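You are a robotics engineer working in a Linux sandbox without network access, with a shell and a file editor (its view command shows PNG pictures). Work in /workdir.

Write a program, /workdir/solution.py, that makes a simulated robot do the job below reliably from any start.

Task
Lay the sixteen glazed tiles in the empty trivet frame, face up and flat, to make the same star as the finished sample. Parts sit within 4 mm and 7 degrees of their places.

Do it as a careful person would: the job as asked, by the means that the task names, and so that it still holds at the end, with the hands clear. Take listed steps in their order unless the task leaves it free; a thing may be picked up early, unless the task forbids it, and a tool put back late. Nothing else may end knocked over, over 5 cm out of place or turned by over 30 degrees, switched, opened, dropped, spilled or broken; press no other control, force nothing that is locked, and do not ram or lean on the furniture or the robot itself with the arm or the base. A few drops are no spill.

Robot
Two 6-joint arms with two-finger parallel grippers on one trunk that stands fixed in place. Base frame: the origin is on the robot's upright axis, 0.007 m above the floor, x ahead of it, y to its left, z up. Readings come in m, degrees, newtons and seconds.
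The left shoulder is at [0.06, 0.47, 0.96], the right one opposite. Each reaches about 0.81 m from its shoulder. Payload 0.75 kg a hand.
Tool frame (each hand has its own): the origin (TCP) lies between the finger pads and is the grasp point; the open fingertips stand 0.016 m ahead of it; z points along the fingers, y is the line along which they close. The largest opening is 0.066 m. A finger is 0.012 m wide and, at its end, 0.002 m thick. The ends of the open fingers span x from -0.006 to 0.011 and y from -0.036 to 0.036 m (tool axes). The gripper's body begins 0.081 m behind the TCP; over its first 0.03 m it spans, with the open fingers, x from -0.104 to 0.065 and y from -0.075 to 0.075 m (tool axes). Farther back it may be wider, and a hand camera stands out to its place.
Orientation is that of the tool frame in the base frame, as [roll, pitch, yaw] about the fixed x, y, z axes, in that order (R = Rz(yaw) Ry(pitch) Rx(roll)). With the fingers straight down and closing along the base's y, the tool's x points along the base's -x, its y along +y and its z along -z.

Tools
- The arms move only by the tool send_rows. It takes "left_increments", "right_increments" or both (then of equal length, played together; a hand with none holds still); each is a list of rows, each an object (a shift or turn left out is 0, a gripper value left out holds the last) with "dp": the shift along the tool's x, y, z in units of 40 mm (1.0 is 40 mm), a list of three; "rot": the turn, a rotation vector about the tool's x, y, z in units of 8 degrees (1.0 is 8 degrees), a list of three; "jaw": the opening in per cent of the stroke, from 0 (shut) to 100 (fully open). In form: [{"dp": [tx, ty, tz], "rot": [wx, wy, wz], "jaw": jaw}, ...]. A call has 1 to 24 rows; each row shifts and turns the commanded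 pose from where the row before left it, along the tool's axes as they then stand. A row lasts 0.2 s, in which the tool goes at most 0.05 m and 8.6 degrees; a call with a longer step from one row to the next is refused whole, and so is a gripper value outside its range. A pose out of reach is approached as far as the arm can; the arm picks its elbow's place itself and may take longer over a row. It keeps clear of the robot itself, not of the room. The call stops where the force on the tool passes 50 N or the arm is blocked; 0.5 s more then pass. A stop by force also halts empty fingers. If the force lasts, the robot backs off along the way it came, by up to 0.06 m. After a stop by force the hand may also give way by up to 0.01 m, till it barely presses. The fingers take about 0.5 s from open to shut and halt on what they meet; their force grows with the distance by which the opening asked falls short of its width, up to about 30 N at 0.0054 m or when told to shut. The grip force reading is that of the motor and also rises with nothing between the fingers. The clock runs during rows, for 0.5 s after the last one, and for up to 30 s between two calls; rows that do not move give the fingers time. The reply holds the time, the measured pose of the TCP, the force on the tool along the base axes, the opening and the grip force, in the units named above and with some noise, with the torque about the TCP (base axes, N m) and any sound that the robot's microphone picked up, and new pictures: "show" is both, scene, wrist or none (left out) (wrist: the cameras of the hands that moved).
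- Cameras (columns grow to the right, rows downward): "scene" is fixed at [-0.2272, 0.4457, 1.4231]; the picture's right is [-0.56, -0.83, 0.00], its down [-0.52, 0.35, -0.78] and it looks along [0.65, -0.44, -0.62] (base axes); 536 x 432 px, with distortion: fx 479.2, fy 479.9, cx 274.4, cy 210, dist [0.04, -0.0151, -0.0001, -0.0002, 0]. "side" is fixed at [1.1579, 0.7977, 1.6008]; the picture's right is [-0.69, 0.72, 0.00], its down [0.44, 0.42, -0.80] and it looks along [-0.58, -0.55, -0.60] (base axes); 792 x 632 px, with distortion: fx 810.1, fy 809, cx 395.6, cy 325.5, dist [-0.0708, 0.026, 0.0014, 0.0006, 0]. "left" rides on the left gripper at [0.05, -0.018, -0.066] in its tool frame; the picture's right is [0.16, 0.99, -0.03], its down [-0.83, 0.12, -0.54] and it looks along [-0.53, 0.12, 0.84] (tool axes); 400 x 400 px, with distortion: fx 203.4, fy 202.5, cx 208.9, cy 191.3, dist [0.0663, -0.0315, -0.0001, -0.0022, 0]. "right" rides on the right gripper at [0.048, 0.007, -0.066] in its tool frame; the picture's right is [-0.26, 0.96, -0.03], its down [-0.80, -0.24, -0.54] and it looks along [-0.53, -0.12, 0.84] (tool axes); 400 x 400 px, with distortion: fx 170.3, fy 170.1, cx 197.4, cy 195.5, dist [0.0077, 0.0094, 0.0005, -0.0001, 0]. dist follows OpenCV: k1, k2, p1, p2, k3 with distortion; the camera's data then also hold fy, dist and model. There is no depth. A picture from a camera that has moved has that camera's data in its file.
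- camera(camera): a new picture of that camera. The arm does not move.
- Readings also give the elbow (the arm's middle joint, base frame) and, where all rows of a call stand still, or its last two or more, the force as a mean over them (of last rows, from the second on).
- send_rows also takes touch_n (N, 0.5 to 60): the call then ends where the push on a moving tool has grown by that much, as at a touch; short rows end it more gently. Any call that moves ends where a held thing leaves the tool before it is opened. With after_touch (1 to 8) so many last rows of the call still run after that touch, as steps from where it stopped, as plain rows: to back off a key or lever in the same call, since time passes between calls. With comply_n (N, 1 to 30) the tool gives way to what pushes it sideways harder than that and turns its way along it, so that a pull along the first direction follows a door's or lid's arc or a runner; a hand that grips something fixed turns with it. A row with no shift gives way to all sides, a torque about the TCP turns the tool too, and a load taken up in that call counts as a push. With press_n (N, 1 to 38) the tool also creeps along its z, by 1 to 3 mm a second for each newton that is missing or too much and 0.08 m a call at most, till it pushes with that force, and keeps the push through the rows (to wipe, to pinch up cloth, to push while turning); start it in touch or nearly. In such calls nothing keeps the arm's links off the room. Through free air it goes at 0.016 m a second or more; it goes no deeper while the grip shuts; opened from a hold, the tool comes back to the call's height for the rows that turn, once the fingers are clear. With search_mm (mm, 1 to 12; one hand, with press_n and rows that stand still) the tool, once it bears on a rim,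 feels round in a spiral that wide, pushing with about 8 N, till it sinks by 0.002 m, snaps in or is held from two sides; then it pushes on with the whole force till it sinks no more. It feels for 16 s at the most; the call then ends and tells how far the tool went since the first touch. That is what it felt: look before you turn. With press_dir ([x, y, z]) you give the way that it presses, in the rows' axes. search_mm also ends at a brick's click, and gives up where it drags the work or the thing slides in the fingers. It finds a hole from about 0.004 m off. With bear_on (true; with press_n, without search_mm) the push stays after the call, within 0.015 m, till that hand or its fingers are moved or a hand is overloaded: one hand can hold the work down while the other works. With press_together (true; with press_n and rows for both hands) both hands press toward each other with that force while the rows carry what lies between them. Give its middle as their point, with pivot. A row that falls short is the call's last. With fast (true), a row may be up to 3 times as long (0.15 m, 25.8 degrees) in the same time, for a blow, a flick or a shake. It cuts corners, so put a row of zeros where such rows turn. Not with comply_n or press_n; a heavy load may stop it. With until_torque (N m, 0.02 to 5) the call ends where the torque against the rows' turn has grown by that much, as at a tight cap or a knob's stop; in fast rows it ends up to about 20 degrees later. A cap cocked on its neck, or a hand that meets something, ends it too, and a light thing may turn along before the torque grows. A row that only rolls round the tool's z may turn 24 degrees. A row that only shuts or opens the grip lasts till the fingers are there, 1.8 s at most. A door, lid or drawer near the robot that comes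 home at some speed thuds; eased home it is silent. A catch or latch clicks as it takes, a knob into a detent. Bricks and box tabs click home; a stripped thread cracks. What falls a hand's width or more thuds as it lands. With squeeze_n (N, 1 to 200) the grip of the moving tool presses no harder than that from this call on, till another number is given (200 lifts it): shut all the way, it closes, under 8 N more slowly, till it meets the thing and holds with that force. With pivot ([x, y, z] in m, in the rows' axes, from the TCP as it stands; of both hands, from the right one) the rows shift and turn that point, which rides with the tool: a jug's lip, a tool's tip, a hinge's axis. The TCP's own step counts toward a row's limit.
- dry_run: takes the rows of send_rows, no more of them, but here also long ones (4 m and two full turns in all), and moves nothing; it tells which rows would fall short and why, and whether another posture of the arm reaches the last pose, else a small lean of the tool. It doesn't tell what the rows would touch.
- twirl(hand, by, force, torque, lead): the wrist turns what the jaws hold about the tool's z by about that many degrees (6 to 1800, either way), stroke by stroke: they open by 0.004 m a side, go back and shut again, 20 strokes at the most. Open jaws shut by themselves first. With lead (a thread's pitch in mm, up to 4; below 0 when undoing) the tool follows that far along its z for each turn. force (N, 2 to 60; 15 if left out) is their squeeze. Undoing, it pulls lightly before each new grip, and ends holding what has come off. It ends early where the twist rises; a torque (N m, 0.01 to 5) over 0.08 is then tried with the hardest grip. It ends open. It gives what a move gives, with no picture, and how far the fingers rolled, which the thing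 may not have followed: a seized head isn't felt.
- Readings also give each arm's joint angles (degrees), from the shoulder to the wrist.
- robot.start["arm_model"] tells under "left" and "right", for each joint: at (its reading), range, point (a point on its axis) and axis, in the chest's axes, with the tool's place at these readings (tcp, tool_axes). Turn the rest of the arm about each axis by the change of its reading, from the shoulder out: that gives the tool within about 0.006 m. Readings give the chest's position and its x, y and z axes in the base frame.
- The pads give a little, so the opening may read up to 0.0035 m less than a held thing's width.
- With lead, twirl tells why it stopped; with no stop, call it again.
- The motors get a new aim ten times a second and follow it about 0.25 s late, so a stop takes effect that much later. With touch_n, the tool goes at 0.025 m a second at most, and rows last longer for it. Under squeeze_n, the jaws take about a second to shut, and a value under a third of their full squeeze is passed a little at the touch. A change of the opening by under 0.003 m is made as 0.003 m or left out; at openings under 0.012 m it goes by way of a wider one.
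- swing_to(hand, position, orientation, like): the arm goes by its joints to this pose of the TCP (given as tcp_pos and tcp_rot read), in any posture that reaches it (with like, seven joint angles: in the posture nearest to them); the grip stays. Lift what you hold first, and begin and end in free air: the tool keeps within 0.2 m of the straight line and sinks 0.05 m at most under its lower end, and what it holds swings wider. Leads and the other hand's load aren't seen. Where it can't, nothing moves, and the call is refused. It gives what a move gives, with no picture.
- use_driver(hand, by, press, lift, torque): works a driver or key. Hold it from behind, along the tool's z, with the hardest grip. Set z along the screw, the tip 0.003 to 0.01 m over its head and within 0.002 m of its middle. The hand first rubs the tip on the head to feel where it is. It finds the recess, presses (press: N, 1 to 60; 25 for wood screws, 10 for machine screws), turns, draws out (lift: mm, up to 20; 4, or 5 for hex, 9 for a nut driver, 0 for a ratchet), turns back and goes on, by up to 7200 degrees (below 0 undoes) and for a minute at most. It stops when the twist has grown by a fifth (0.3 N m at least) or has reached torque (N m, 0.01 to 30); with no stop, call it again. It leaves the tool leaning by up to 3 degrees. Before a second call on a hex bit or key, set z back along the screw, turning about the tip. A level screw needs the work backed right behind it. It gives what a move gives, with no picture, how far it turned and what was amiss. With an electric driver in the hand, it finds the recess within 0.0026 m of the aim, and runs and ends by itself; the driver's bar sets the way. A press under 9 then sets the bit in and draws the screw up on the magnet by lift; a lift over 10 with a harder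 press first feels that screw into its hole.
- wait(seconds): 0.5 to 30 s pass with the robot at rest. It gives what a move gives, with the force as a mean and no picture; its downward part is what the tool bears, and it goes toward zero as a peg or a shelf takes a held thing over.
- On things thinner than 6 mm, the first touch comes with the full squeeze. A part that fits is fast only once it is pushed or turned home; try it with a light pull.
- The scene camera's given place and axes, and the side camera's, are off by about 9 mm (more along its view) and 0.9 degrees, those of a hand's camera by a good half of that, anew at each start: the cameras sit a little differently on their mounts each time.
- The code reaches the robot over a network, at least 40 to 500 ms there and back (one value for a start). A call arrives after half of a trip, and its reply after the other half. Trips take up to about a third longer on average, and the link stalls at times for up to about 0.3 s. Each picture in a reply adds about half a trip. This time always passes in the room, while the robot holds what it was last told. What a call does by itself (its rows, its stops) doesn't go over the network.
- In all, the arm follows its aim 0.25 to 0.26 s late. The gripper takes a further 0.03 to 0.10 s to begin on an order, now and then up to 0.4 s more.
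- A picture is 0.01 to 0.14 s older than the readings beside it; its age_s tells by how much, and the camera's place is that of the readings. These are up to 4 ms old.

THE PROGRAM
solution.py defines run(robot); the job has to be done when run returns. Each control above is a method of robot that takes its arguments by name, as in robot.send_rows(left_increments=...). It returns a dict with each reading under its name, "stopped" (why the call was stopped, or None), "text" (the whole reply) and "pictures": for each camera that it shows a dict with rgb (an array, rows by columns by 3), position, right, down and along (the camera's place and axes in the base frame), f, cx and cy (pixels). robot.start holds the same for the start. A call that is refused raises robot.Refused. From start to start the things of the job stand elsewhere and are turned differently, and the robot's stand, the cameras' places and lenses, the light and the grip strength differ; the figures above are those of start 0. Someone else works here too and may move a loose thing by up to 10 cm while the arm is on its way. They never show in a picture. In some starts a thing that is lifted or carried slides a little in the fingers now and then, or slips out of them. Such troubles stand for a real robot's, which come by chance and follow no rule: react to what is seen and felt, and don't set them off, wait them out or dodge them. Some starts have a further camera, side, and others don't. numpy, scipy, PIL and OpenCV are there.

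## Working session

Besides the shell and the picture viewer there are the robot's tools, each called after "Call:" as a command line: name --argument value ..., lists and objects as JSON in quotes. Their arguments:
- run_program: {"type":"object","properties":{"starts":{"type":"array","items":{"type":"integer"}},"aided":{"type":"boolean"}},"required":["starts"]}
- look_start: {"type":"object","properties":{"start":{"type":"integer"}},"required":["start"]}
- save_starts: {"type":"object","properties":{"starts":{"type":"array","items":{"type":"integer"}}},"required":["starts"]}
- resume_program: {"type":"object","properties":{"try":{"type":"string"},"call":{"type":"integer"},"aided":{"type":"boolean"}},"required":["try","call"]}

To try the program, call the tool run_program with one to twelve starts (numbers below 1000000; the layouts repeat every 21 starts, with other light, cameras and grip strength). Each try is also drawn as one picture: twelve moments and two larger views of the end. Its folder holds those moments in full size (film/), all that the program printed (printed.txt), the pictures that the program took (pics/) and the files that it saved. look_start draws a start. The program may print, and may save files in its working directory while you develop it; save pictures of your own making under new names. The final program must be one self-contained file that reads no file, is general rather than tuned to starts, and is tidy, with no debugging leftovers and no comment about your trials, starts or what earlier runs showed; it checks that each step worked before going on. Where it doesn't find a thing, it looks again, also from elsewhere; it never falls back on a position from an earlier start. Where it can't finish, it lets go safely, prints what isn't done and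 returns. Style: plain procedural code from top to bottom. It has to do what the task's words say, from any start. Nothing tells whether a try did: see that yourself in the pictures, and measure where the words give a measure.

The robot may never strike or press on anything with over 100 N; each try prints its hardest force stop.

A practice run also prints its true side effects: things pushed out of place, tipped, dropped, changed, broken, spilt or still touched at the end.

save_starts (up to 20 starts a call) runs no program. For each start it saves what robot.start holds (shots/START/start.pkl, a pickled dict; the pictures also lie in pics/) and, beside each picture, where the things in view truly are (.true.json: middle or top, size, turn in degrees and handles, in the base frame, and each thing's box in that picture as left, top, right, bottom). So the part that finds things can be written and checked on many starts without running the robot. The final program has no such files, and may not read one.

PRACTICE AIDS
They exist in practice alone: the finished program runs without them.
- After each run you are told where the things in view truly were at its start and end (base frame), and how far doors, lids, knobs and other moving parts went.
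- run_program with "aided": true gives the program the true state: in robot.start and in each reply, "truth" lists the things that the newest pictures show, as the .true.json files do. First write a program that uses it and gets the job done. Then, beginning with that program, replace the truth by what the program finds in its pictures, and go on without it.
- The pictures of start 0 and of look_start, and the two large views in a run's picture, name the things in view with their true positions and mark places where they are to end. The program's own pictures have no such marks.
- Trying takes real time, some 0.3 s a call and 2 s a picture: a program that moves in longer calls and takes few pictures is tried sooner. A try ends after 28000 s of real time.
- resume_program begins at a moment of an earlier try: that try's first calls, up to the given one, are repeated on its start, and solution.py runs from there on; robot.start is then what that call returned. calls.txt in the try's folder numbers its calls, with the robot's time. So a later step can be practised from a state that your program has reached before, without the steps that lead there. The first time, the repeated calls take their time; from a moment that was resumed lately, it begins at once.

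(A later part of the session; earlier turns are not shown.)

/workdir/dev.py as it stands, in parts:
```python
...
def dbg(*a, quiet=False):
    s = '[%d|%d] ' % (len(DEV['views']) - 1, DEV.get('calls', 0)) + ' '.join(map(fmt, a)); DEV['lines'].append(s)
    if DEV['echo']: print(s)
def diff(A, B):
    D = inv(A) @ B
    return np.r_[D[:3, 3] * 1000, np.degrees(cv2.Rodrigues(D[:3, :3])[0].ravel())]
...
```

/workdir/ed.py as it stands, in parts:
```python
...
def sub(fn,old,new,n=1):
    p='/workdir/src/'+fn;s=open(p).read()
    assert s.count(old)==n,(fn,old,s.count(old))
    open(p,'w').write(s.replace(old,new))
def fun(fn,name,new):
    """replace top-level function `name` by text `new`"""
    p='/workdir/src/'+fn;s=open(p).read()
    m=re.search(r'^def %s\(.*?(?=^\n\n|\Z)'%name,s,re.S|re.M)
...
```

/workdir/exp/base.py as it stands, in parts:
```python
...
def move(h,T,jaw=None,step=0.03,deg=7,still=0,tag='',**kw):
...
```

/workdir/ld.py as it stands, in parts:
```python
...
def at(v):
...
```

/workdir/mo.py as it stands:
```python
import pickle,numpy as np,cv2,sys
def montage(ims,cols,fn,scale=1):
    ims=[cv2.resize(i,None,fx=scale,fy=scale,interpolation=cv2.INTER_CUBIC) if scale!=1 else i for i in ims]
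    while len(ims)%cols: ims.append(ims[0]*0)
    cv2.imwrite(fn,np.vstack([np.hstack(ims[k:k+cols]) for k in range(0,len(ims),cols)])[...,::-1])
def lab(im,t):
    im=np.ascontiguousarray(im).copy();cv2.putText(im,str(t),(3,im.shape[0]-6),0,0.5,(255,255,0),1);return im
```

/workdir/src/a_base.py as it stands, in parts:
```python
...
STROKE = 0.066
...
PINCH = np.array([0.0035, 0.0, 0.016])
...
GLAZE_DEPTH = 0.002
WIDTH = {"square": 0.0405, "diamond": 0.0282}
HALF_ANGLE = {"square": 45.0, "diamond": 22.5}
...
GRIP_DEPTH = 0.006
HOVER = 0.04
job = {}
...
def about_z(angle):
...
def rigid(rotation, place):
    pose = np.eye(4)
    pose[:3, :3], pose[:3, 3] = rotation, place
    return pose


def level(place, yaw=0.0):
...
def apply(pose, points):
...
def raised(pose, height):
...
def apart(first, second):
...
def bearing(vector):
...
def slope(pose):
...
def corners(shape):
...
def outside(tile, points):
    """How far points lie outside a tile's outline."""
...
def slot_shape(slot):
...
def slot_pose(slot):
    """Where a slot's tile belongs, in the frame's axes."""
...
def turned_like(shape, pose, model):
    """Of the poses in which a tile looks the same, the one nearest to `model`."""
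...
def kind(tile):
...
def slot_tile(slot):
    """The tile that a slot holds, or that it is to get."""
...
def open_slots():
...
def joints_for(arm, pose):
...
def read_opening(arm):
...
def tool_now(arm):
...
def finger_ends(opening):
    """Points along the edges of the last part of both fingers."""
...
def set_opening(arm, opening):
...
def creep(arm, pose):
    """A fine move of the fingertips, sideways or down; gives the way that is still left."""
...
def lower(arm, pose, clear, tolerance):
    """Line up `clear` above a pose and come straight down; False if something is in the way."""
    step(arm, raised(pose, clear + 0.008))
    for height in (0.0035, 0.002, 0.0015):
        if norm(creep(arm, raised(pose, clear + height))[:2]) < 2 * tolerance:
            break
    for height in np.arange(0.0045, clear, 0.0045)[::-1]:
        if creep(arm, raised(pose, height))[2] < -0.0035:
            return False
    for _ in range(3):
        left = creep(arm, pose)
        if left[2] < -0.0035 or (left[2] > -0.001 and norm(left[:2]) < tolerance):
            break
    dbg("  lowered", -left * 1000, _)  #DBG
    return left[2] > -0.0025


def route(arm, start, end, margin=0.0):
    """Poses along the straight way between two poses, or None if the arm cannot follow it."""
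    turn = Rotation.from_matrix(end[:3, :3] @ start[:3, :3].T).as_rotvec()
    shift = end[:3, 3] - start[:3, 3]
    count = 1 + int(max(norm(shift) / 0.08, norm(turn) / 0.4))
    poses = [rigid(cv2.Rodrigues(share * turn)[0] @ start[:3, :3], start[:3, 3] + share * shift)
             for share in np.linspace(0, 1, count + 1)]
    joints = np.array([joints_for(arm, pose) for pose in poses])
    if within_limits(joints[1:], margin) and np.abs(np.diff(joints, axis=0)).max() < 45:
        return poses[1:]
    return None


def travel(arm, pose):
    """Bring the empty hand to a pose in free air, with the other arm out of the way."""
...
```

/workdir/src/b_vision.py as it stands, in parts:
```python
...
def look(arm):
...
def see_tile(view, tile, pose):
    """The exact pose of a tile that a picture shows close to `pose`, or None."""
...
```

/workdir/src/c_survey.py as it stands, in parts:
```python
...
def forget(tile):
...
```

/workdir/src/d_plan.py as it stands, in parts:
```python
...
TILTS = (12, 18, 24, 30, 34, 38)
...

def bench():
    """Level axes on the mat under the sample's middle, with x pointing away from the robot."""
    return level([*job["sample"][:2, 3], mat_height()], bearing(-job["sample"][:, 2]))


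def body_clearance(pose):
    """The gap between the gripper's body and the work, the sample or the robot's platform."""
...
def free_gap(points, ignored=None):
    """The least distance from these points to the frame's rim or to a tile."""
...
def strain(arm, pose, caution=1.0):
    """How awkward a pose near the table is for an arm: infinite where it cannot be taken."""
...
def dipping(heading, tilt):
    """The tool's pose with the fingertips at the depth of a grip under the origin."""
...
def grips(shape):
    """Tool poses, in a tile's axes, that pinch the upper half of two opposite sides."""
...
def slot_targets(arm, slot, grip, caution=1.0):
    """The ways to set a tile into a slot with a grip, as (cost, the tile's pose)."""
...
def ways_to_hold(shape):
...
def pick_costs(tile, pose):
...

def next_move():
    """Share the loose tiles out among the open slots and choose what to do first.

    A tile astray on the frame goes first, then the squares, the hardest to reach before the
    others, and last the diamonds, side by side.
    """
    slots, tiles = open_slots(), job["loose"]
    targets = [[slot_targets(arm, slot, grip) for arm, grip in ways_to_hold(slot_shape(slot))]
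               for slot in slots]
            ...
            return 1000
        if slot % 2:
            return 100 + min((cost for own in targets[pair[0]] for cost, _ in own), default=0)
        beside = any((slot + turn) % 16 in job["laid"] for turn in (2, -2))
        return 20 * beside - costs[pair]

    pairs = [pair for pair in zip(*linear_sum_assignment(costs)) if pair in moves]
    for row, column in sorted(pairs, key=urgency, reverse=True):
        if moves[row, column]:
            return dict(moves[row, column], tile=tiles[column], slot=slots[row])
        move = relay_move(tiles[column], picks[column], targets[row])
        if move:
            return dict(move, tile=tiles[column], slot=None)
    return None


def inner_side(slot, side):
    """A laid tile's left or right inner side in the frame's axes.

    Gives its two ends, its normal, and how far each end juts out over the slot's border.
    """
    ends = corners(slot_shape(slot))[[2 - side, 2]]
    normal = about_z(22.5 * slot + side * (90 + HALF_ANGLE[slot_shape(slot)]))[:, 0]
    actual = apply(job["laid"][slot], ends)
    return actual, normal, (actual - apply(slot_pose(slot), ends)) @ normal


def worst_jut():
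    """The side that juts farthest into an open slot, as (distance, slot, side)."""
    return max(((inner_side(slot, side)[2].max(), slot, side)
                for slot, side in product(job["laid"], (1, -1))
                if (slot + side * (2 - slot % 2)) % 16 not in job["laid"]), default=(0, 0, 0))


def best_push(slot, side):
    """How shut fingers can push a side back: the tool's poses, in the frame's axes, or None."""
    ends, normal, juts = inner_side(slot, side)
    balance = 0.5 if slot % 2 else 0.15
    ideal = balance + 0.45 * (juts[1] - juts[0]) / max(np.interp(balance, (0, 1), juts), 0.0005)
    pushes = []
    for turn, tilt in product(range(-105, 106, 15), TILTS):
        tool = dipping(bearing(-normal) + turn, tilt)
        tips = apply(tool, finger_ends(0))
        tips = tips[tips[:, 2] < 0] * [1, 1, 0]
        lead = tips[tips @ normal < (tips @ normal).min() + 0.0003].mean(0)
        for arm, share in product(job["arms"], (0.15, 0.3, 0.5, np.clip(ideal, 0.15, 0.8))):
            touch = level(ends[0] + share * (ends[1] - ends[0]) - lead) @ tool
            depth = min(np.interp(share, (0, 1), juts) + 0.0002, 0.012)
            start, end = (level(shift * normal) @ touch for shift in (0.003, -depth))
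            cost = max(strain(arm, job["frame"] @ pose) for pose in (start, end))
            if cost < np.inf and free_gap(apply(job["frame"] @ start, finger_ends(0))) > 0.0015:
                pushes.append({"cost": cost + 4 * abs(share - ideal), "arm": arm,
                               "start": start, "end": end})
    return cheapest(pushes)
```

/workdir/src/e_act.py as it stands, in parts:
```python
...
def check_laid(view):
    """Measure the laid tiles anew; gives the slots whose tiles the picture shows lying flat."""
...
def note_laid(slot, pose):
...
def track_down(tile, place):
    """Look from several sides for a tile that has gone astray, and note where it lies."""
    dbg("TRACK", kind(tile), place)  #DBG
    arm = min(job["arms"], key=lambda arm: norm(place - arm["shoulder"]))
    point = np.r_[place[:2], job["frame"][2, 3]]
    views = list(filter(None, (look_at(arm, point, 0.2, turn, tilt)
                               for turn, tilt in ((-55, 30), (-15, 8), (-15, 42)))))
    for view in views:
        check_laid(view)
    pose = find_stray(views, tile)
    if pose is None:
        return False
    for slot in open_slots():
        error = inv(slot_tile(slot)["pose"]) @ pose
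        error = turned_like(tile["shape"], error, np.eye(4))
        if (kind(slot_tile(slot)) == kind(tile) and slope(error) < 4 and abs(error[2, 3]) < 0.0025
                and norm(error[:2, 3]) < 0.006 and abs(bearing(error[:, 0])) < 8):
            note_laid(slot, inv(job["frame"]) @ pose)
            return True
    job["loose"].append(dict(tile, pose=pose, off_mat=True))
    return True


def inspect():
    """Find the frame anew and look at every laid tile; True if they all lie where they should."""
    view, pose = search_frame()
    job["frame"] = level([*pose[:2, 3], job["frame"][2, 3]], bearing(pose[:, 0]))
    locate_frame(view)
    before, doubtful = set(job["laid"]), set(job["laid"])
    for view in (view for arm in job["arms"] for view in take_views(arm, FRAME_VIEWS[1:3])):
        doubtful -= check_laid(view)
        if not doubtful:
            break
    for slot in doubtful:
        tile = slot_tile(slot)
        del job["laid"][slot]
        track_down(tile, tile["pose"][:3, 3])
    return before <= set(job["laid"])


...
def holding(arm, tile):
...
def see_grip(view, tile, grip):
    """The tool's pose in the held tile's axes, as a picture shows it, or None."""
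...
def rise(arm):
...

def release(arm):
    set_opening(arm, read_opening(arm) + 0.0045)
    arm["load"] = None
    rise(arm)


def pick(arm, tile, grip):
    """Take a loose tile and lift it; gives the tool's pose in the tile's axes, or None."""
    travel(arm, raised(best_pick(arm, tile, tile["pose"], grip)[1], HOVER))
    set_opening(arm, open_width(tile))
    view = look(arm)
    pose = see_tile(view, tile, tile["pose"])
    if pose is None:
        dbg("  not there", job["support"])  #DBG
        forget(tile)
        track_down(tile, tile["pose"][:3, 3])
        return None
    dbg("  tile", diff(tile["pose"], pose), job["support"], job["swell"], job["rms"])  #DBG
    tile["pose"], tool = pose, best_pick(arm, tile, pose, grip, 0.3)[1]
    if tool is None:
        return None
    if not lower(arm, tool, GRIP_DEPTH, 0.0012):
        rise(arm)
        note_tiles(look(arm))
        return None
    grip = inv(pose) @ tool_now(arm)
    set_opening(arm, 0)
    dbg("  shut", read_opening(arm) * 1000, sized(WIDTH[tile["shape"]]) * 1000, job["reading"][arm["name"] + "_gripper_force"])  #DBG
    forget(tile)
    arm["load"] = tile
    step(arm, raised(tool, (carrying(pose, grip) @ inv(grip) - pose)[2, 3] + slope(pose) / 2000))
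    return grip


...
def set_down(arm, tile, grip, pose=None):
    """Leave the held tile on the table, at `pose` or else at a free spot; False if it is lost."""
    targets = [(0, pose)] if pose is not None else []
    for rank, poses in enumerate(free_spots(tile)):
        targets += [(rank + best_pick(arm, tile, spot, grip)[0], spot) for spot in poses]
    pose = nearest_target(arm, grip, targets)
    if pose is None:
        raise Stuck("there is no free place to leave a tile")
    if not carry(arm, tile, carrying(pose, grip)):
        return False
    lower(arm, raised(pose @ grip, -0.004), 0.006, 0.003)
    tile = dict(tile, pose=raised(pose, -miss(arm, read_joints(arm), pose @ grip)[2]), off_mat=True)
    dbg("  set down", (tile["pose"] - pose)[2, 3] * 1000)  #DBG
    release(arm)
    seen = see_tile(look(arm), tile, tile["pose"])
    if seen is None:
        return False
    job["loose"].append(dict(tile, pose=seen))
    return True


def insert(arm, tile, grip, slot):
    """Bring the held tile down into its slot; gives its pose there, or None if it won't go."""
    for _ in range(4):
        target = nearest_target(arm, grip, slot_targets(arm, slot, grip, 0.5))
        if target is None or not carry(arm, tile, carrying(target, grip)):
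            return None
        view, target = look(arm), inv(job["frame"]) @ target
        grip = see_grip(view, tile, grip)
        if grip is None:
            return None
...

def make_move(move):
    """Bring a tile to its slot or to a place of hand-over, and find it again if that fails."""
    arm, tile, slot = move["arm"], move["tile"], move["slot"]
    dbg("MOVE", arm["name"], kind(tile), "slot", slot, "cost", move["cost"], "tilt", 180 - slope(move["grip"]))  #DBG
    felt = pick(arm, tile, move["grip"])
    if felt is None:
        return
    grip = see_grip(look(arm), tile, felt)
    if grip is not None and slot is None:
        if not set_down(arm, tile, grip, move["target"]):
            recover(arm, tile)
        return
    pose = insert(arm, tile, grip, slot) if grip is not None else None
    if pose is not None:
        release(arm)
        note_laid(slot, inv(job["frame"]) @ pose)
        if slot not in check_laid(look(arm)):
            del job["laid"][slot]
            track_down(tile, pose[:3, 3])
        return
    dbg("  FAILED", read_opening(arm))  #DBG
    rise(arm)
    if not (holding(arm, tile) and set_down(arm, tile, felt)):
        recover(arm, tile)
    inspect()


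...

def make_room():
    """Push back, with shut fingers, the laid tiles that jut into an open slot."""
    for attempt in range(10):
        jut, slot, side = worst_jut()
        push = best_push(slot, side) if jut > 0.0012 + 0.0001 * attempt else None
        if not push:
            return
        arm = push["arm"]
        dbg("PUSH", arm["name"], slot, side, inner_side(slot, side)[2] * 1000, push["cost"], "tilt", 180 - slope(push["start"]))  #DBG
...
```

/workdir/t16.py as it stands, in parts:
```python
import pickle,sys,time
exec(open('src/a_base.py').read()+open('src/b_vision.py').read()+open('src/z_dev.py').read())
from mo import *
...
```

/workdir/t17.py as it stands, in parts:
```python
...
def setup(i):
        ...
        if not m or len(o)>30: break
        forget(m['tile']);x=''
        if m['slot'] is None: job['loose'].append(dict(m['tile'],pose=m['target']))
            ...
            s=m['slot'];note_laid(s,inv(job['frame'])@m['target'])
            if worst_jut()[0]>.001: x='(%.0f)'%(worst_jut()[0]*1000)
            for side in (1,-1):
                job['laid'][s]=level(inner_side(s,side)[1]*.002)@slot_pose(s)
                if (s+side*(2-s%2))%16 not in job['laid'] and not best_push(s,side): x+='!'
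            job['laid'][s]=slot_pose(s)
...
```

```bash
cd /workdir && cat > /tmp/e.py <<'E'
from ed import *
A='a_base.py';B='b_vision.py';C='c_survey.py';D='d_plan.py';E='e_act.py'
fun(D,'inner_side','');fun(D,'worst_jut','');fun(D,'best_push','')
sub(D,'def next_move():','''def side_of(shape, pose, side):
    """The ends and the normal of the side that faces a quadrant of a tile's axes."""
    mirror = [*side, 1]
    normal = about_z(90 - HALF_ANGLE[shape])[:, 0] * mirror
    return apply(pose, corners(shape)[[1, 0]] * mirror), pose[:3, :3] @ normal


def pushed_pose(tile, point, shift):
    """Where a tile slides and turns to when a point of it is pushed by `shift`."""
    lever = np.cross(point - tile["pose"][:3, 3], shift)[2] / norm(shift)
    share = FOOT_RADIUS ** 2 / (FOOT_RADIUS ** 2 + lever ** 2)
    turn = np.degrees(share * norm(shift) * lever / FOOT_RADIUS ** 2)
    return level(share * shift) @ tile["pose"] @ level((0, 0, 0), turn)


def best_push(tile, point, shift):
    """The cheapest way to push a point on a tile's edge with shut fingers, or None."""
    pushes, way = [], shift / norm(shift)
    for turn, tilt in product(range(-180, 180, 15), TILTS):
        tool = dipping(bearing(way) + turn, tilt)
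        tips = apply(tool, finger_ends(0))
        tips = tips[tips[:, 2] < 0] * [1, 1, 0]
        touch = level(point - tips[tips @ way > (tips @ way).max() - 0.0003].mean(0)) @ tool
        start, end = level(-RUN_UP * way) @ touch, level(shift) @ touch
        for arm in job["arms"]:
            cost = max(strain(arm, start), strain(arm, end)) + max(abs(turn) / 90 - 1, 0)
            pushes.append({"cost": cost, "arm": arm, "start": start, "end": end, "tile": tile,
                           "target": pushed_pose(tile, point, shift)})
    for push in sorted(pushes, key=lambda push: push["cost"]):
        if push["cost"] < np.inf and free_gap(apply(push["start"], finger_ends(0))) > 0.001:
            return push
    return None


def freeing_push(tile):
    """A push that turns or shifts a loose tile so that it can be gripped, or None."""
    options = []
    for side, share, stroke in product(product((1, -1), (1, -1)), (0.2, 0.5, 0.8), (0.018, 0.033)):
        ends, normal = side_of(tile["shape"], tile["pose"], side)
        point, shift = ends[0] + share * (ends[1] - ends[0]), -stroke * normal * [1, 1, 0]
        pose = pushed_pose(tile, point, shift)
        if free_gap(apply(raised(pose, -0.01), corners(tile["shape"])), tile) > 0:
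            options.append((min(pick_costs(tile, pose)), point, shift))
    for cost, point, shift in sorted(options, key=lambda option: option[0]):
        push = best_push(tile, point, shift) if cost < AWKWARD else None
        if push:
            return push
    return None


def seating_push(tolerance):
    """A push on the laid tile that juts farthest into an open slot, or None if none is needed."""
    options = []
    for slot, hand in product(job["laid"], (1, -1)):
        tile = slot_tile(slot)
        ends, normal = side_of(tile["shape"], tile["pose"], (-1, hand))
        border, across = side_of(tile["shape"], job["frame"] @ slot_pose(slot), (-1, hand))
        juts = (ends - border) @ across
        if juts.max() > tolerance and (slot + hand * (2 - slot % 2)) % 16 not in job["laid"]:
            options.append((juts, slot, tile, ends, normal))
    for juts, slot, tile, ends, normal in sorted(options, key=lambda option: -option[0].max()):
        balance = 0.5 if slot % 2 else 0.15
        ideal = balance + 0.45 * (juts[1] - juts[0]) / max(np.interp(balance, (0, 1), juts), 5e-4)
        for share in sorted((np.clip(ideal, 0.15, 0.8), 0.15, 0.3, 0.5), key=lambda s: abs(s - ideal)):
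            stroke = np.clip(np.interp(share, (0, 1), juts) + 0.0002, 0.0005, 0.012)
            push = best_push(tile, ends[0] + share * (ends[1] - ends[0]), -stroke * normal)
            if push:
                dbg("SEAT", slot, juts * 1000, ideal, share)  #DBG
                return dict(push, slot=slot)
    return None


def next_move():''')
sub(D,'''        if moves[row, column]:
            return dict(''','''        push = freeing_push(tiles[column]) if min(picks[column]) > AWKWARD else None
        if push:
            return dict(push, slot=None)
        if moves[row, column]:
            return dict(''')
sub(D,'''

def bench():''','''AWKWARD = 5
RUN_UP = 0.0035


def bench():''')
sub(A,'WIDTH = {','FOOT_RADIUS = 0.026\nWIDTH = {')
sub(E,'''        error = inv(slot_tile(slot)["pose"]) @ pose
        error = turned_like(tile["shape"], error, np.eye(4))
        if (kind(slot_tile(slot)) == kind(tile) and slope(error) < 4 and abs(error[2, 3]) < 0.0025
                and norm(error[:2, 3]) < 0.006 and abs(bearing(error[:, 0])) < 8):
''','''        wanted = slot_tile(slot)
        found = turned_like(tile["shape"], pose, wanted["pose"])
        error, tip = inv(wanted["pose"]) @ found, apply(found, corners(tile["shape"])[0])
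        if (kind(wanted) == kind(tile) and slope(error) < 4 and error[2, 3] < 0.0025
                and outside(wanted, tip) < 0.003 and abs(bearing(error[:, 0])) < 12):
''')
fun(E,'make_room','''
def push_tile(push):
    """Push a tile along with shut fingers and see where it has got to."""
    arm, tile, slot, start, end = (push[key] for key in ("arm", "tile", "slot", "start", "end"))
    dbg("PUSH", arm["name"], kind(tile), slot, push["cost"], "tilt", 180 - slope(start), diff(tile["pose"], push["target"]))  #DBG
    travel(arm, raised(start, HOVER))
    set_opening(arm, 0)
    if lower(arm, start, GRIP_DEPTH, 0.0012):
        tile["pose"], length = push["target"], apart(start, end)
        for share in [*np.linspace(0, 1, 2 + int(length / 0.004))[1:], 1 - RUN_UP / length]:
            creep(arm, start + share * (end - start))
            if share == 1: dbg("  pushed", diff(end, tool_now(arm)))  #DBG
    rise(arm)
    set_opening(arm, STROKE)
    forget(tile)
    confirm(arm, tile, slot)


def make_room():
    """Push back the laid tiles that jut into an open slot."""
    for attempt in range(10):
        push = seating_push(0.0012 + 0.0001 * attempt)
        if not push:
            return
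        push_tile(push)
''')
sub(E,'def inspect():','''def confirm(arm, tile, slot):
    """Check that a tile just left lies as expected, in its slot or loose; else look for it."""
    view = look(arm)
    if slot is None:
        pose = see_tile(view, tile, tile["pose"])
        if pose is not None:
            job["loose"].append(dict(tile, pose=pose))
            return
    else:
        note_laid(slot, inv(job["frame"]) @ tile["pose"])
        if slot in check_laid(view):
            return
        del job["laid"][slot]
    track_down(tile, tile["pose"][:3, 3])


def inspect():''')
sub(E,'''    seen = see_tile(look(arm), tile, tile["pose"])
    if seen is None:
        return False
    job["loose"].append(dict(tile, pose=seen))
    return True''','''    confirm(arm, tile, None)
    return True''')
sub(E,'''                return pose
        dbg("  BLOCKED")''','''                release(arm)
                confirm(arm, dict(tile, pose=pose), slot)
                return True
        dbg("  BLOCKED")''')
s=open('src/'+E).read();a=s.index('def insert(');b=s.index('def make_move')
s=s[:a]+s[a:b].replace('return None','return False').replace("Bring the held tile down into its slot; gives its pose there, or None if it won't go.","Bring the held tile down into its slot and let it go there; False if that fails.")+s[b:];open('src/'+E,'w').write(s)
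fun(E,'recover','')
fun(E,'make_move','''
def move_tile(move):
    """Bring a tile to its slot or to a place of hand-over, and find it again if that fails."""
    arm, tile, slot = move["arm"], move["tile"], move["slot"]
    dbg("MOVE", arm["name"], kind(tile), "slot", slot, "cost", move["cost"], "tilt", 180 - slope(move["grip"]))  #DBG
    felt = pick(arm, tile, move["grip"])
    if felt is None:
        return
    grip = see_grip(look(arm), tile, felt)
    if grip is not None and (set_down(arm, tile, grip, move["target"]) if slot is None
                             else insert(arm, tile, grip, slot)):
        return
    dbg("  FAILED", read_opening(arm))  #DBG
    rise(arm)
    if not (holding(arm, tile) and set_down(arm, tile, felt)):
        track_down(tile, apply(tool_now(arm), PINCH))
    inspect()
''')
sub(E,'    arm["load"] = None\n','');sub(E,'    arm["load"] = tile\n','')
sub(E,'''        make_move(move)
''','''        if "grip" in move:
            move_tile(move)
        else:
            push_tile(move)
''')
E
python3 - <<'E'
import sys;sys.path.insert(0,'/workdir');exec(open('/tmp/e.py').read())
s=open('t17.py').read()
s=s.replace("if worst_jut()[0]>.001: x='(%.0f)'%(worst_jut()[0]*1000)","j=apart(job['laid'][s],slot_pose(s));x='(%.0f)'%(j*1000) if j>.001 else ''")
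s=s.replace("level(inner_side(s,side)[1]*.002)","level(side_of(slot_shape(s),slot_pose(s),(-1,side))[1]*.002)").replace("best_push(s,side)","seating_push(.0018)").replace("forget(m['tile']);x=''","forget(m['tile']);x='' if 'grip' in m else 'P'")
open('t17.py','w').write(s)
E
./mk.sh; export OMP_NUM_THREADS=1 OPENBLAS_NUM_THREADS=1; (timeout 560 python3 t17.py 1 2 3 5 6 7 8 10 > /tmp/o1 2>&1 & timeout 560 python3 t17.py 11 12 13 14 16 17 18 19 20 > /tmp/o2 2>&1; wait; cat /tmp/o1 /tmp/o2)
```

```text
1485 solution.py
1 0 l1/0.4 r15/0.6 l3/0.4 r13/0.4 l5/0.4 r11/2.3 l9/0.3 l7/1.2 l8/0.3 l10/0.3 r12/0.6 r14/0.5 l6/0.6 l4/0.4 r*/1.0 l0/0.4 9s
2 0 l3/1.9 r15/0.7 l5/0.8 r1/0.6 l7/0.4 r11/0.6 l9/0.5 r13/0.6 r14/0.4 r12/0.5 l10/0.4 r0/0.5 l8/0.6 r2/1.0 l*/1.3P l*/7.7 l4/3.9 10s
3 0 r3/1.2 l5/0.7 l7/0.7 l9/0.4 r1/0.3 l11/0.6 r15/0.3 r13/0.3 r14/0.3 r0/0.3 r12/0.3 l10/0.5 l8/0.4 l6/0.5 r4/0.4 9s
5 1 r5/0.9 r7/0.6 r3/0.4 l*/5.0 r1/0.4 l9/0.5 l11/0.5 r15/0.3 l13/2.1 r14/0.3 r0/0.4 l*/0.9P l*/1.7 r12/0.4 r10/0.3 l8/0.5 l6/1.0 12s
6 1 l5/1.2 r3/0.7 l7/0.4 r1/0.4 l9/0.4 l11/1.1 r15/0.3 r13/0.4 r0/0.4 l2/1.0 r4/0.5 r12/0.5 l10/0.5 r8/0.5 11s
7 0 r3/1.4 l5/0.4 r1/0.4 l7/0.6 l11/0.5 r15/0.3 l13/0.4 r9/0.4 r14/0.3 r0/0.4 r12/0.4 l10/0.4 l8/0.8 r6/0.5 l4/0.6 9s
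8 0 r*/2.1P r*/1.4 l1/0.6 r15/0.6 r*/1.0 l3/0.4 l13/0.3 l5/0.3 r11/0.6 l7/0.3 l9/0.3 l8/0.3 l6/0.3 l10/0.4 r*/0.9 l12/0.4 r14/0.8 l0/0.6 r*/3.8 l4/0.8 17s
10 0 l5/0.9 r3/0.8 r1/0.4 l7/0.4 l11/1.2 r9/0.6 l15/0.7 r13/0.3 l10/0.4 l12/0.5 r14/0.4 r0/0.4 l8/0.5 r6/0.7 r4/0.7 9s
11 1 r1/4.4(4) l3/1.0 r15/1.2 l5/0.6! r13/2.6! r11/0.4 l7/0.3 l9/0.4 l8/0.5 r10/0.9 r12/0.8 r14/0.6 l0/0.8 l2/0.8 12s
12 1 l5/5.5(12) r1/0.6 l7/0.6 l9/0.8! r15/0.5 r11/0.4 r13/0.3 r12/0.4 r14/0.4 r0/0.5 l10/0.7 l8/0.6 l*/2.3 r2/1.4 l*/3.6 r4/1.0 22s
13 1 l5/3.7(4) r3/0.4 l7/0.4 r1/0.3 l9/0.4 r15/0.3 l11/0.6 r13/0.4 r14/0.3 r12/0.3 r0/0.4 l10/0.6 l8/0.5 l6/0.6 9s
14 0 r3/0.9 l5/0.8 l1/5.3(22) l7/0.5 r15/0.4 r13/0.3 r11/0.5 l9/2.2 r14/0.4 r12/0.4 l10/0.5 l8/0.4 r0/0.6 l2/0.7 r4/0.9 9s
16 0 l15/3.5(4) l3/1.1 r1/1.2 l5/0.7! r11/0.4 l7/0.4! r13/0.4 r9/1.1 r14/0.5 l12/0.6 r0/0.6 r10/1.2 l8/0.8 l6/0.8 r4/1.2 10s
17 0 r1/1.0 l3/0.7 l5/0.5 r15/0.4 r13/0.4 l7/0.3 l11/0.3 r9/1.2 l8/0.3 l10/0.3 r12/0.6 l6/1.1 r4/1.2 l2/0.5 r0/0.8 9s
18 0 l5/0.7 l*/1.4 r3/0.5 l*/3.1 l7/0.6 r1/0.3 l9/0.4 r11/0.3 r15/0.4 r13/0.3 r12/0.3 l10/0.8 r8/0.4 l6/0.6 l*/3.0 r4/0.5 l2/0.8 r0/0.4 13s
19 0 r1/1.9 l3/0.9 l15/0.6 l5/0.4 l7/2.5 r13/0.5 r11/0.4 r9/1.3 l6/0.4 l8/0.5 l4/0.6 r10/1.9 r12/0.8 r14/0.6 l0/0.7 9s
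20 0 l3/0.5 l1/0.9 r15/0.4 l7/0.4 r5/4.3(12) r11/0.6 r13/0.4 l9/0.3 l6/0.3 l8/0.4 l10/0.4 r12/0.4 l4/0.5 r2/0.7 r0/0.4 9s
```

```bash
cd /workdir && cat > t26.py <<'E'
from t17 import *
for i in range(21):
    setup(i)
    for s in range(0,16,2):
        c=min([c for a,g in ways_to_hold('diamond') for c,_ in slot_targets(a,s,g)],default=np.inf)
        if c>1.1:
            P=job['frame']@slot_pose(s);print(i,s,'%.1f'%c,P[:2,3],'%.0f'%bearing(P[:,0]))
            if c>5:
              for a in job['arms']:
                for h in (22.5,-22.5,157.5,-157.5):
                    T=P@dipping(h,38);q=joints_for(a,T)
                    if abs(q[5])>110: print('     ',a['name'],'r %.3f'%norm((P[:3,3]-a['shoulder'])[:2]),q,'%.3f'%body_clearance(T))
E
python3 t26.py
```

```text
11 4 inf [0.57 0.05] 39
      right r 0.729 [ 41.56  73.14  26.5   17.16  45.37 151.81] 0.019
      right r 0.729 [  51.29   80.66   11.22  -24.49   57.91 -137.7 ] 0.019
```

Call:
run_program --starts '[7]'

```text
start 7: the program ran to its end; ended at 941 s after 948 calls; force stops 0; side effects: none; picture: runs/015_start7/film.png
truly, at the start (base frame, m): empty trivet frame middle [0.458, 0.0, 0.766], turned -84.0 degrees; green square tile middle [0.402, -0.264, 0.764], turned -20.0 degrees; red square tile middle [0.321, -0.221, 0.764], turned -171.0 degrees; green square tile middle [0.581, 0.234, 0.764], turned -163.0 degrees; yellow square tile middle [0.395, 0.172, 0.764], turned 5.0 degrees; green square tile middle [0.588, -0.18, 0.764], turned -152.0 degrees; red square tile middle [0.493, -0.186, 0.764], turned 111.0 degrees; green square tile middle [0.666, 0.234, 0.764], turned 6.0 degrees; yellow square tile middle [0.495, 0.23, 0.764], turned -11.0 degrees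; blue diamond tile middle [0.439, 0.26, 0.764], turned 29.0 degrees; white diamond tile middle [0.478, -0.265, 0.764], turned 158.0 degrees; blue diamond tile middle [0.656, 0.126, 0.764], turned 158.0 degrees; white diamond tile middle [0.429, -0.167, 0.764], turned 26.0 degrees; blue diamond tile middle [0.548, -0.306, 0.764], turned -128.0 degrees; white diamond tile middle [0.486, 0.164, 0.764], turned 139.0 degrees; blue diamond tile middle [0.364, -0.138, 0.764], turned -10.0 degrees
truly, at the end (base frame, m): empty trivet frame middle [0.458, 0.0, 0.766], turned -84.0 degrees; green square tile middle [0.493, -0.065, 0.773], turned -151.0 degrees; red square tile middle [0.529, -0.022, 0.773], turned -17.0 degrees; green square tile middle [0.523, 0.036, 0.773], turned 119.0 degrees; yellow square tile middle [0.437, -0.072, 0.773], turned 74.0 degrees; green square tile middle [0.392, -0.036, 0.773], turned -152.0 degrees; red square tile middle [0.386, 0.022, 0.773], turned 163.0 degrees; green square tile middle [0.422, 0.065, 0.773], turned -61.0 degrees; yellow square tile middle [0.478, 0.072, 0.773], turned 73.0 degrees; blue diamond tile middle [0.497, 0.004, 0.773], turned 5.0 degrees; white diamond tile middle [0.432, -0.032, 0.773], turned -129.0 degrees; blue diamond tile middle [0.453, 0.041, 0.773], turned 96.0 degrees; white diamond tile middle [0.489, -0.026, 0.773], turned 141.0 degrees; blue diamond tile middle [0.463, -0.04, 0.773], turned -84.0 degrees; white diamond tile middle [0.426, 0.026, 0.773], turned 141.0 degrees; blue diamond tile middle [0.417, -0.004, 0.773], turned 6.0 degrees
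All sixteen tiles are laid.
real 920 s, cpu 28 s, 111 views
```

```bash
cd /workdir && cat runs/015_start7/dbg.txt | cut -c1-170 | grep -v "frame\|lowered" | awk 'NR<30 || NR>105'
```

```text
[10|53] mount left [-0.96  3.32  0.51] 1.00 -0.16 0.16
[20|97] mount right [-5.02 -3.85 -2.56] 1.00 -0.06 0.15
[20|97] calib [457.22   3.27 776.58] 5.44 [-0.91  0.11 -0.1   1.07  1.68 -1.71 -0.57  0.02 -1.07  0.09  0.02  0.02] [ 0.17  0.02 -0.4   1.03 -0.26 -0.9  -0.76  0.46 -0.35
[21|108] sample [ 0.27 -0.06  0.13] [-0.8   0.16  0.57] ['blue', 'green', 'white', 'yellow', 'blue', 'green', 'white', 'red', 'blue', 'green', 'white', 'yellow', 'blue', 
[21|108] Counter({('diamond', 'blue'): 4, ('square', 'green'): 4, ('diamond', 'white'): 4, ('square', 'yellow'): 2, ('square', 'red'): 2})
[21|108] MOVE right ('square', 'red') slot 15 cost 0.45 tilt 24.00
[22|116]   tile [ 0.12  0.63  0.07  0.02 -0.02 -0.02] 1.00 0.22 0.19
[22|125]   shut 41.50 42.70 28.10
[23|129]   held 0 [-0.13 -0.27 -0.15  0.66  1.3  -0.1 ] 1.00 -0.12 0.12
[24|139]   held 0 [ 0.07  0.14  0.11  0.14  0.07 -0.07] 1.00 0.10 0.29
[25|156]   held 0 [-0.03 -0.05  0.11  0.38 -0.02 -0.2 ] 1.00 0.10 0.23
[25|156]   in [ 0.52 -0.3   2.28  0.47 -0.2  -0.23] 2.53
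[26|161]   laid 15:-0.6,-1.0,0.5
[26|161] SEAT 15 [0.98 1.36] 0.64 0.64
[26|161] PUSH right ('square', 'red') 15 0.25 tilt 24.00 [ 0.95  0.95  0.    0.    0.   -0.7 ]
[26|178]   pushed [-0.91 -0.31  0.97  0.19 -0.18 -0.07]
[27|184]   laid 15:-0.3,-0.1,-0.3
[27|184] MOVE left ('square', 'green') slot 1 cost 0.59 tilt 24.00
[28|193]   tile [ 0.28 -0.02  0.04  0.09  0.03 -0.12] 1.00 0.08 0.20
[28|202]   shut 41.50 42.70 28.30
[29|206]   held 0 [-0.04  0.29 -0.22 -0.01 -0.39  0.03] 0.98 -0.24 0.24
[30|213]   held 0 [ 0.04  0.01 -0.16  1.62 -0.45  0.13] 1.00 -0.18 0.22
[31|228]   held 0 [ 0.04 -0.11  0.01  0.34  0.05  0.03] 1.00 -0.01 0.20
[31|228]   in [-1.26 -0.03  2.57  0.29  0.44  0.55] 2.80
[32|233]   laid 1:-0.5,1.2,0.2 15:-0.0,-0.1,-0.5
[32|233] SEAT 1 [1.29 1.16] 0.45 0.45
[32|233] PUSH left ('square', 'green') 1 0.23 tilt 18.00 [ 1.01 -1.01  0.    0.    0.   -0.24]
[32|250]   pushed [-0.75  1.19  2.1  -0.12 -0.33  0.16]
[33|256]   laid 1:-0.1,0.5,0.4 15:0.0,-0.3,-0.1
[81|700]   held 0 [ 0.13 -0.14  0.04  0.99  1.02 -0.21] 0.97 0.07 0.37
[81|700]   in [ 0.42  0.09  8.92 -0.05  2.33 -0.19] 10.50
[82|705]   laid 5:-0.2,0.3,0.3 8:0.2,-0.0,0.1 10:0.5,0.3,-0.3 11:0.4,0.2,0.9 12:0.4,0.3,-0.7
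[82|705] MOVE left ('diamond', 'white') slot 6 cost 0.36 tilt 12.00
[83|716]   tile [ 0.24 -0.34  0.03 -0.01 -0.01 -0.23] 1.00 0.17 0.12
[83|725]   shut 28.80 29.73 28.40
[84|729]   held 0 [ 0.1   0.21 -0.3  -1.37 -1.39  0.07] 0.91 -0.35 0.39
[85|734]   held 0 [-0.41  0.06 -0.76  1.37  0.77  0.27] 0.95 -0.95 0.30
[86|745]   held 0 [ 0.17 -0.02 -0.59  0.72  0.76 -0.05] 1.00 -0.74 0.22
[86|745]   in [-0.2   0.33  8.49  0.72  0.95 -0.02] 9.13
[87|750]   laid 1:-0.3,0.6,0.7 3:-0.4,0.2,1.0 5:-0.3,-0.0,-0.0 6:0.0,0.0,-0.0 8:0.4,0.1,0.0 9:0.0,0.4,-0.7 10:0.7,0.3,-0.5 12:-0.2,0.3,-0.2
[87|750] MOVE left ('diamond', 'blue') slot 4 cost 0.75 tilt 30.00
[88|757]   tile [-0.22  0.39  0.03  0.02  0.03 -0.02] 1.00 0.14 0.21
[88|770]   shut 28.60 29.73 27.80
[89|774]   held 0 [-0.53  0.28 -0.37 -0.94  0.51 -0.12] 0.98 -0.53 0.29
[90|779]   held 0 [ 0.92 -0.35 -0.18  0.75  1.55  0.01] 0.88 -0.26 0.44
[91|793]   held 0 [ 0.39 -0.16  0.08  2.01 -0.38 -0.29] 0.94 0.14 0.40
[91|793]   in [ 0.34 -0.11  7.75  1.42 -0.29 -0.05] 8.15
[92|798]   laid 1:-0.3,0.4,0.2 3:-0.6,0.2,0.3 4:0.5,0.3,-0.2 6:0.2,-0.1,0.1 7:0.2,-0.3,-0.2 8:0.4,0.0,-0.3 9:-0.2,0.4,-1.2 10:0.5,0.3,-0.5 12:-0.3,0.5,-0.2 15:-0.5,-0.1,-
[92|798] MOVE left ('diamond', 'white') slot 2 cost 0.55 tilt 24.00
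[93|803]   tile [ 0.22 -0.11  0.04 -0.01  0.02 -0.26] 1.00 0.21 0.14
[93|812]   shut 28.80 29.73 27.90
[94|816]   held 0 [-0.35  0.77  0.08 -2.15 -0.65  0.02] 1.00 0.11 0.20
[95|821]   held 0 [ 0.03 -0.62 -0.56 -0.18  0.62  0.08] 0.95 -0.77 0.32
[96|834]   held 0 [-0.16  0.09 -0.51 -0.94 -1.38 -0.26] 1.00 -0.71 0.21
[96|834]   in [ 0.33  0.5   6.99 -0.77 -1.47  0.02] 7.98
[97|839]   laid 2:1.0,1.6,-0.2 3:0.5,1.0,-0.4 4:0.8,0.3,-0.0 6:0.1,-0.2,-0.1 7:0.1,-0.2,-0.4 8:0.1,0.1,-0.3 9:-0.4,0.6,-1.1 10:0.3,0.5,-0.3 12:-0.3,0.7,-0.3 15:-0.2,-0.2,
[97|839] MOVE left ('diamond', 'blue') slot 0 cost 0.66 tilt 24.00
[98|845]   tile [ 0.88  1.58  0.03 -0.05 -0.03 -0.06] 1.00 0.19 0.22
[98|854]   shut 28.80 29.73 28.00
[99|858]   held 0 [ 0.46  0.14 -0.26 -0.06 -0.19  0.12] 1.00 -0.35 0.20
[100|865]   held 0 [ 0.49  0.15 -0.65 -0.51  0.91  0.81] 0.98 -0.92 0.32
[101|878]   held 0 [-0.29 -0.08 -0.32 -0.24  0.2  -0.2 ] 1.00 -0.46 0.19
[101|878]   in [-0.97  0.29  5.92 -0.04  0.65 -0.11] 6.36
[102|883]   laid 0:-1.0,0.1,-0.1 1:-0.2,0.4,0.2 6:0.3,-0.1,-0.2 7:-0.3,0.3,-0.1 8:0.3,0.1,-0.3 13:-0.6,0.1,0.1 15:-0.2,-0.3,-0.5
[102|883] MOVE right ('diamond', 'white') slot 14 cost 0.78 tilt 24.00
[103|891]   tile [-0.45  0.48  0.02 -0.01 -0.07 -0.07] 1.00 0.14 0.21
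[103|900]   shut 28.60 29.73 27.80
[104|904]   held 0 [-0.55 -0.6  -0.17  2.4  -0.7  -0.23] 0.95 -0.22 0.33
[105|914]   held 0 [-0.19  0.38  0.13 -1.41 -1.39  0.77] 0.88 0.19 0.40
[106|926]   held 0 [ 0.07 -0.    0.06 -0.28  0.31 -0.12] 0.93 0.08 0.34
[106|926]   in [-0.11  0.54  7.56 -0.23  0.1  -0.06] 7.62
[107|931]   laid 0:-0.8,0.1,-0.6 1:-0.1,0.4,0.5 4:0.6,0.5,-0.2 5:-0.4,-0.1,-0.2 6:-0.0,-0.1,0.2 7:-0.2,-0.4,-0.4 8:0.4,0.2,0.1 13:-0.6,-0.1,0.2 14:0.0,-0.2,-0.3 15:-0.3,-
[109|942]   laid 0:-1.0,0.3,-0.6 1:-0.2,0.6,0.5 2:0.9,1.9,-0.0 4:0.8,0.6,-0.0 5:-0.2,0.1,-0.0 6:0.2,0.0,0.1 7:0.1,0.1,-0.2 8:0.6,0.1,-0.2 10:0.6,0.3,-0.5 11:0.5,0.3,0.5 1
[110|947]   laid 0:-0.8,0.3,-0.8 1:-0.2,0.5,0.5 2:1.0,1.8,-0.3 3:0.7,1.4,0.1 4:1.0,0.5,-0.1 5:-0.1,0.2,0.4 6:0.2,-0.0,-0.1 7:0.4,0.0,-0.1 8:0.6,0.1,-0.4 9:-0.3,0.7,-0.9 1
```

View /workdir/runs/015_start7/film.png

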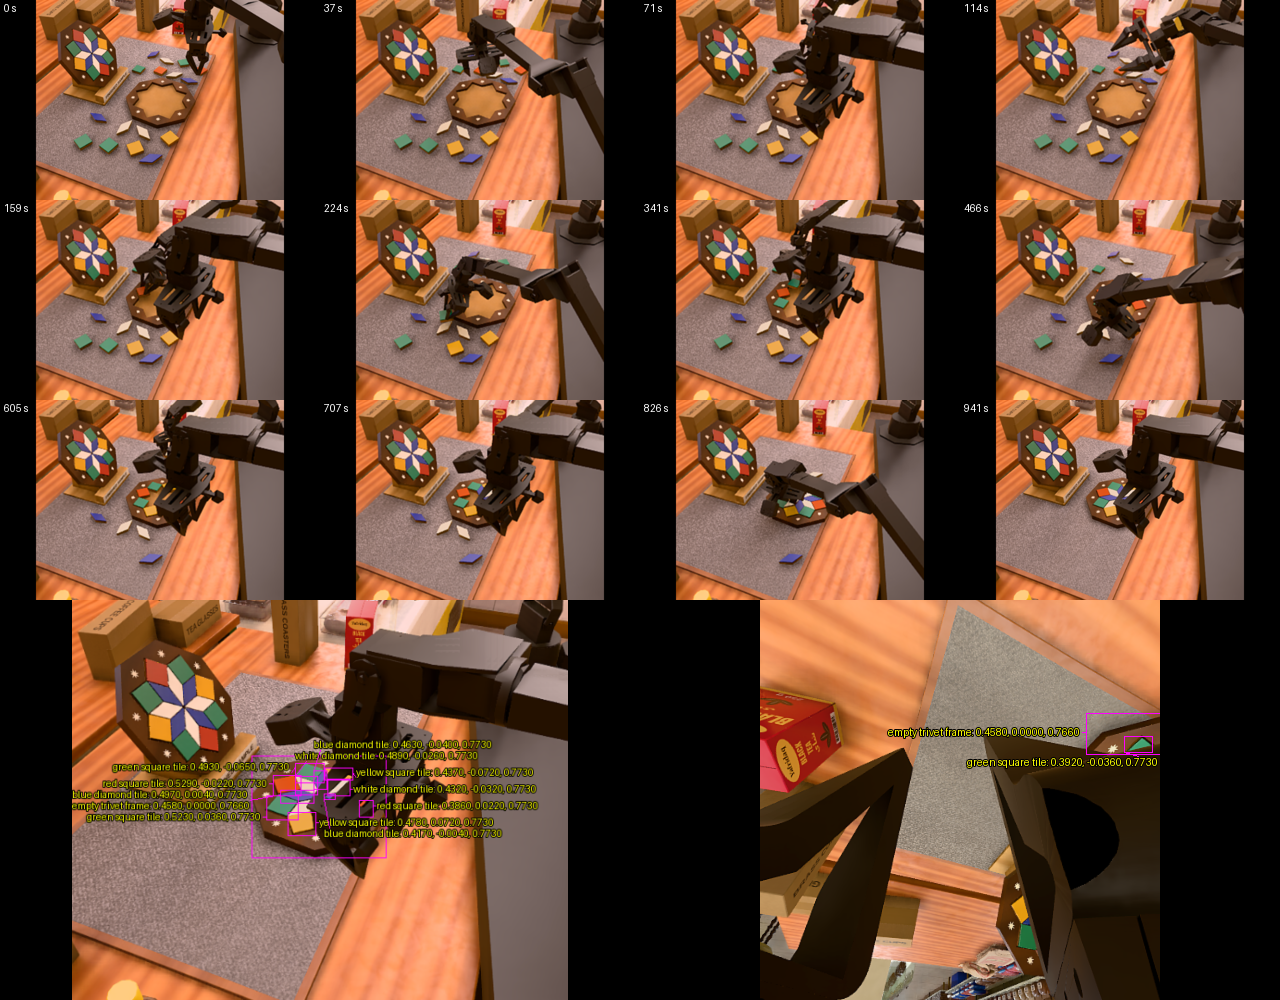

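```bash
cd /workdir && grep "lowered" runs/015_start7/dbg.txt | cut -d']' -f2- | tr -d '\n' | sed 's/ *lowered//g'; echo; grep -c "PUSH" runs/015_start7/dbg.txt; grep "BLOCK\|TRACK\|FAIL\|SOUND\|pushed" runs/015_start7/dbg.txt; python3 ld.py 015 '21,96,109,110' 4 1; cat > t26.py <<'E'
exec(open('t17.py').read())
print(open_slots())
for t in job['loose']:
    print(kind(t),t['pose'][:3,3],bearing(t['pose'][:,0]),min(pick_costs(t,t['pose'])),apply(inv(bench()),t['pose'][:3,3]))
    for (a,g),c in zip(ways_to_hold(t['shape']),pick_costs(t,t['pose'])):
        if c<np.inf: print('  ',a['name'],c,joints_for(a,t['pose']@g))
for s in open_slots(): print(s,[[ (k,round(c,1)) for k,g in enumerate(grips(slot_shape(s))) for c,_ in slot_targets(a,s,g)] for a in job['arms']])
E
for i in 5 6 12 13; do python3 t26.py $i | tail -n +2 | sed 's/np.float64//g' | cut -c1-220; done
```

```text
 [ 0.26 -0.12  0.29] 0 [-0.4  -0.47 -1.87] 2 [-0.57  0.05 -0.54] 0 [ 0.14  0.81 -0.13] 0 [-0.57  1.2  -1.46] 2 [-0.81  0.83 -0.68] 0 [0.46 0.43 0.31] 0 [-0.09 -0.19  0.66] 0 [ 0.3  -0.11 -0.1 ] 0 [ 0.41 -0.37  0.53] 0 [ 0.18 -0.39  0.44] 0 [-0.29  0.52  0.88] 0 [-0.52  0.59 -0.1 ] 0 [ 0.42 -0.64 -1.25] 2 [ 0.23 -0.92  0.66] 1 [-0.11 -0.14 -0.78] 2 [-0.25  0.15  0.08] 0 [ 0.11 -0.34 -0.12] 1 [-0.26 -0.19 -0.08] 0 [-0.66 -0.36 -2.06] 2 [-0.06  0.07  0.59] 0 [0.07 0.25 0.03] 1 [-0.38 -0.35 -0.28] 0 [-0.18 -0.15 -0.3 ] 1 [-0.87  0.66 -0.55] 0 [ 0.08 -0.53  0.53] 1 [-0.21 -0.1  -0.1 ] 2 [-0.01 -0.06 -1.04] 0 [-0.81  0.15 -0.59] 0 [-0.02  0.65 -2.24] 2 [0.37 0.24 0.17] 0 [-0.75  0.29 -2.  ] 2 [0.52 0.25 0.93] 0 [-0.24 -0.5  -0.81] 0
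2
[26|178]   pushed [-0.91 -0.31  0.97  0.19 -0.18 -0.07]
[32|250]   pushed [-0.75  1.19  2.1  -0.12 -0.33  0.16]
[34|264] TRACK ('square', 'green') [ 0.4  -0.26  0.77]
[2, 4]
('diamond', 'blue') [0.67 0.09 0.76] 154.0 inf [-0.13  0.19  0.01]
2 [[(21, (0.8)), (23, (0.8))], [(0, (0.3)), (2, (0.3)), (4, (0.3)), (6, (0.3)), (8, (0.2)), (10, (0.2)), (12, (0.3)), (14, (0.3)), (16, (0.3)), (18, (0.3)), (20, (0.5)), (22, (0.5))]]
4 [[], [(1, (0.8)), (3, (0.8)), (5, (0.4)), (7, (0.4)), (9, (0.3)), (11, (0.3)), (13, (0.3)), (15, (0.3)), (17, (0.3)), (19, (0.3)), (20, (1.2)), (21, (0.5)), (22, (1.2)), (23, (0.5))]]
[6, 14]
('diamond', 'white') [0.68 0.1  0.77] 151.0 inf [-0.12  0.16  0.01]
6 [[(16, (0.9)), (18, (0.9)), (20, (0.9)), (22, (0.9))], [(5, (0.7)), (7, (0.7)), (8, (0.6)), (9, (0.4)), (10, (0.6)), (11, (0.4)), (12, (0.4)), (13, (0.3)), (14, (0.4)), (15, (0.3)), (16, (0.4)), (17, (0.4)), (18, (0.4)
14 [[], [(0, (0.2)), (1, (0.2)), (2, (0.2)), (3, (0.2)), (4, (0.2)), (5, (0.2)), (6, (0.2)), (7, (0.2)), (8, (0.2)), (9, (0.3)), (10, (0.2)), (11, (0.3)), (12, (0.3)), (13, (0.4)), (14, (0.3)), (15, (0.4)), (16, (0.3)), 
[3, 6]
('square', 'green') [0.72 0.17 0.77] -10.0 inf [-0.15  0.24  0.01]
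3 [[], [(8, (4.3)), (9, (4.3)), (10, (4.3)), (11, (4.3)), (12, (2.9)), (13, (2.9)), (14, (2.9)), (15, (2.9)), (16, (0.5)), (17, (0.5)), (18, (0.5)), (19, (0.5)), (20, (0.7)), (21, (0.7)), (22, (0.7)), (23, (0.7))]]
6 [[], [(9, (1.2)), (11, (1.2)), (13, (0.5)), (15, (0.5)), (16, (0.8)), (17, (0.5)), (18, (0.8)), (19, (0.5)), (20, (0.7)), (21, (0.6)), (22, (0.7)), (23, (0.6))]]
[2, 4]
('diamond', 'blue') [0.69 0.12 0.76] -122.0 inf [-0.07  0.2   0.01]
2 [[(17, (0.7)), (19, (0.7)), (21, (0.7)), (23, (0.7))], [(0, (0.3)), (1, (0.7)), (2, (0.3)), (3, (0.7)), (4, (0.2)), (5, (0.6)), (6, (0.2)), (7, (0.6)), (8, (0.2)), (9, (0.6)), (10, (0.2)), (11, (0.6)), (12, (0.3)), (13
4 [[], [(0, (0.3)), (1, (0.4)), (2, (0.3)), (3, (0.4)), (4, (0.2)), (5, (0.3)), (6, (0.2)), (7, (0.3)), (8, (0.3)), (9, (0.2)), (10, (0.3)), (11, (0.2)), (12, (0.4)), (13, (0.3)), (14, (0.4)), (15, (0.3)), (16, (0.6)), (
```

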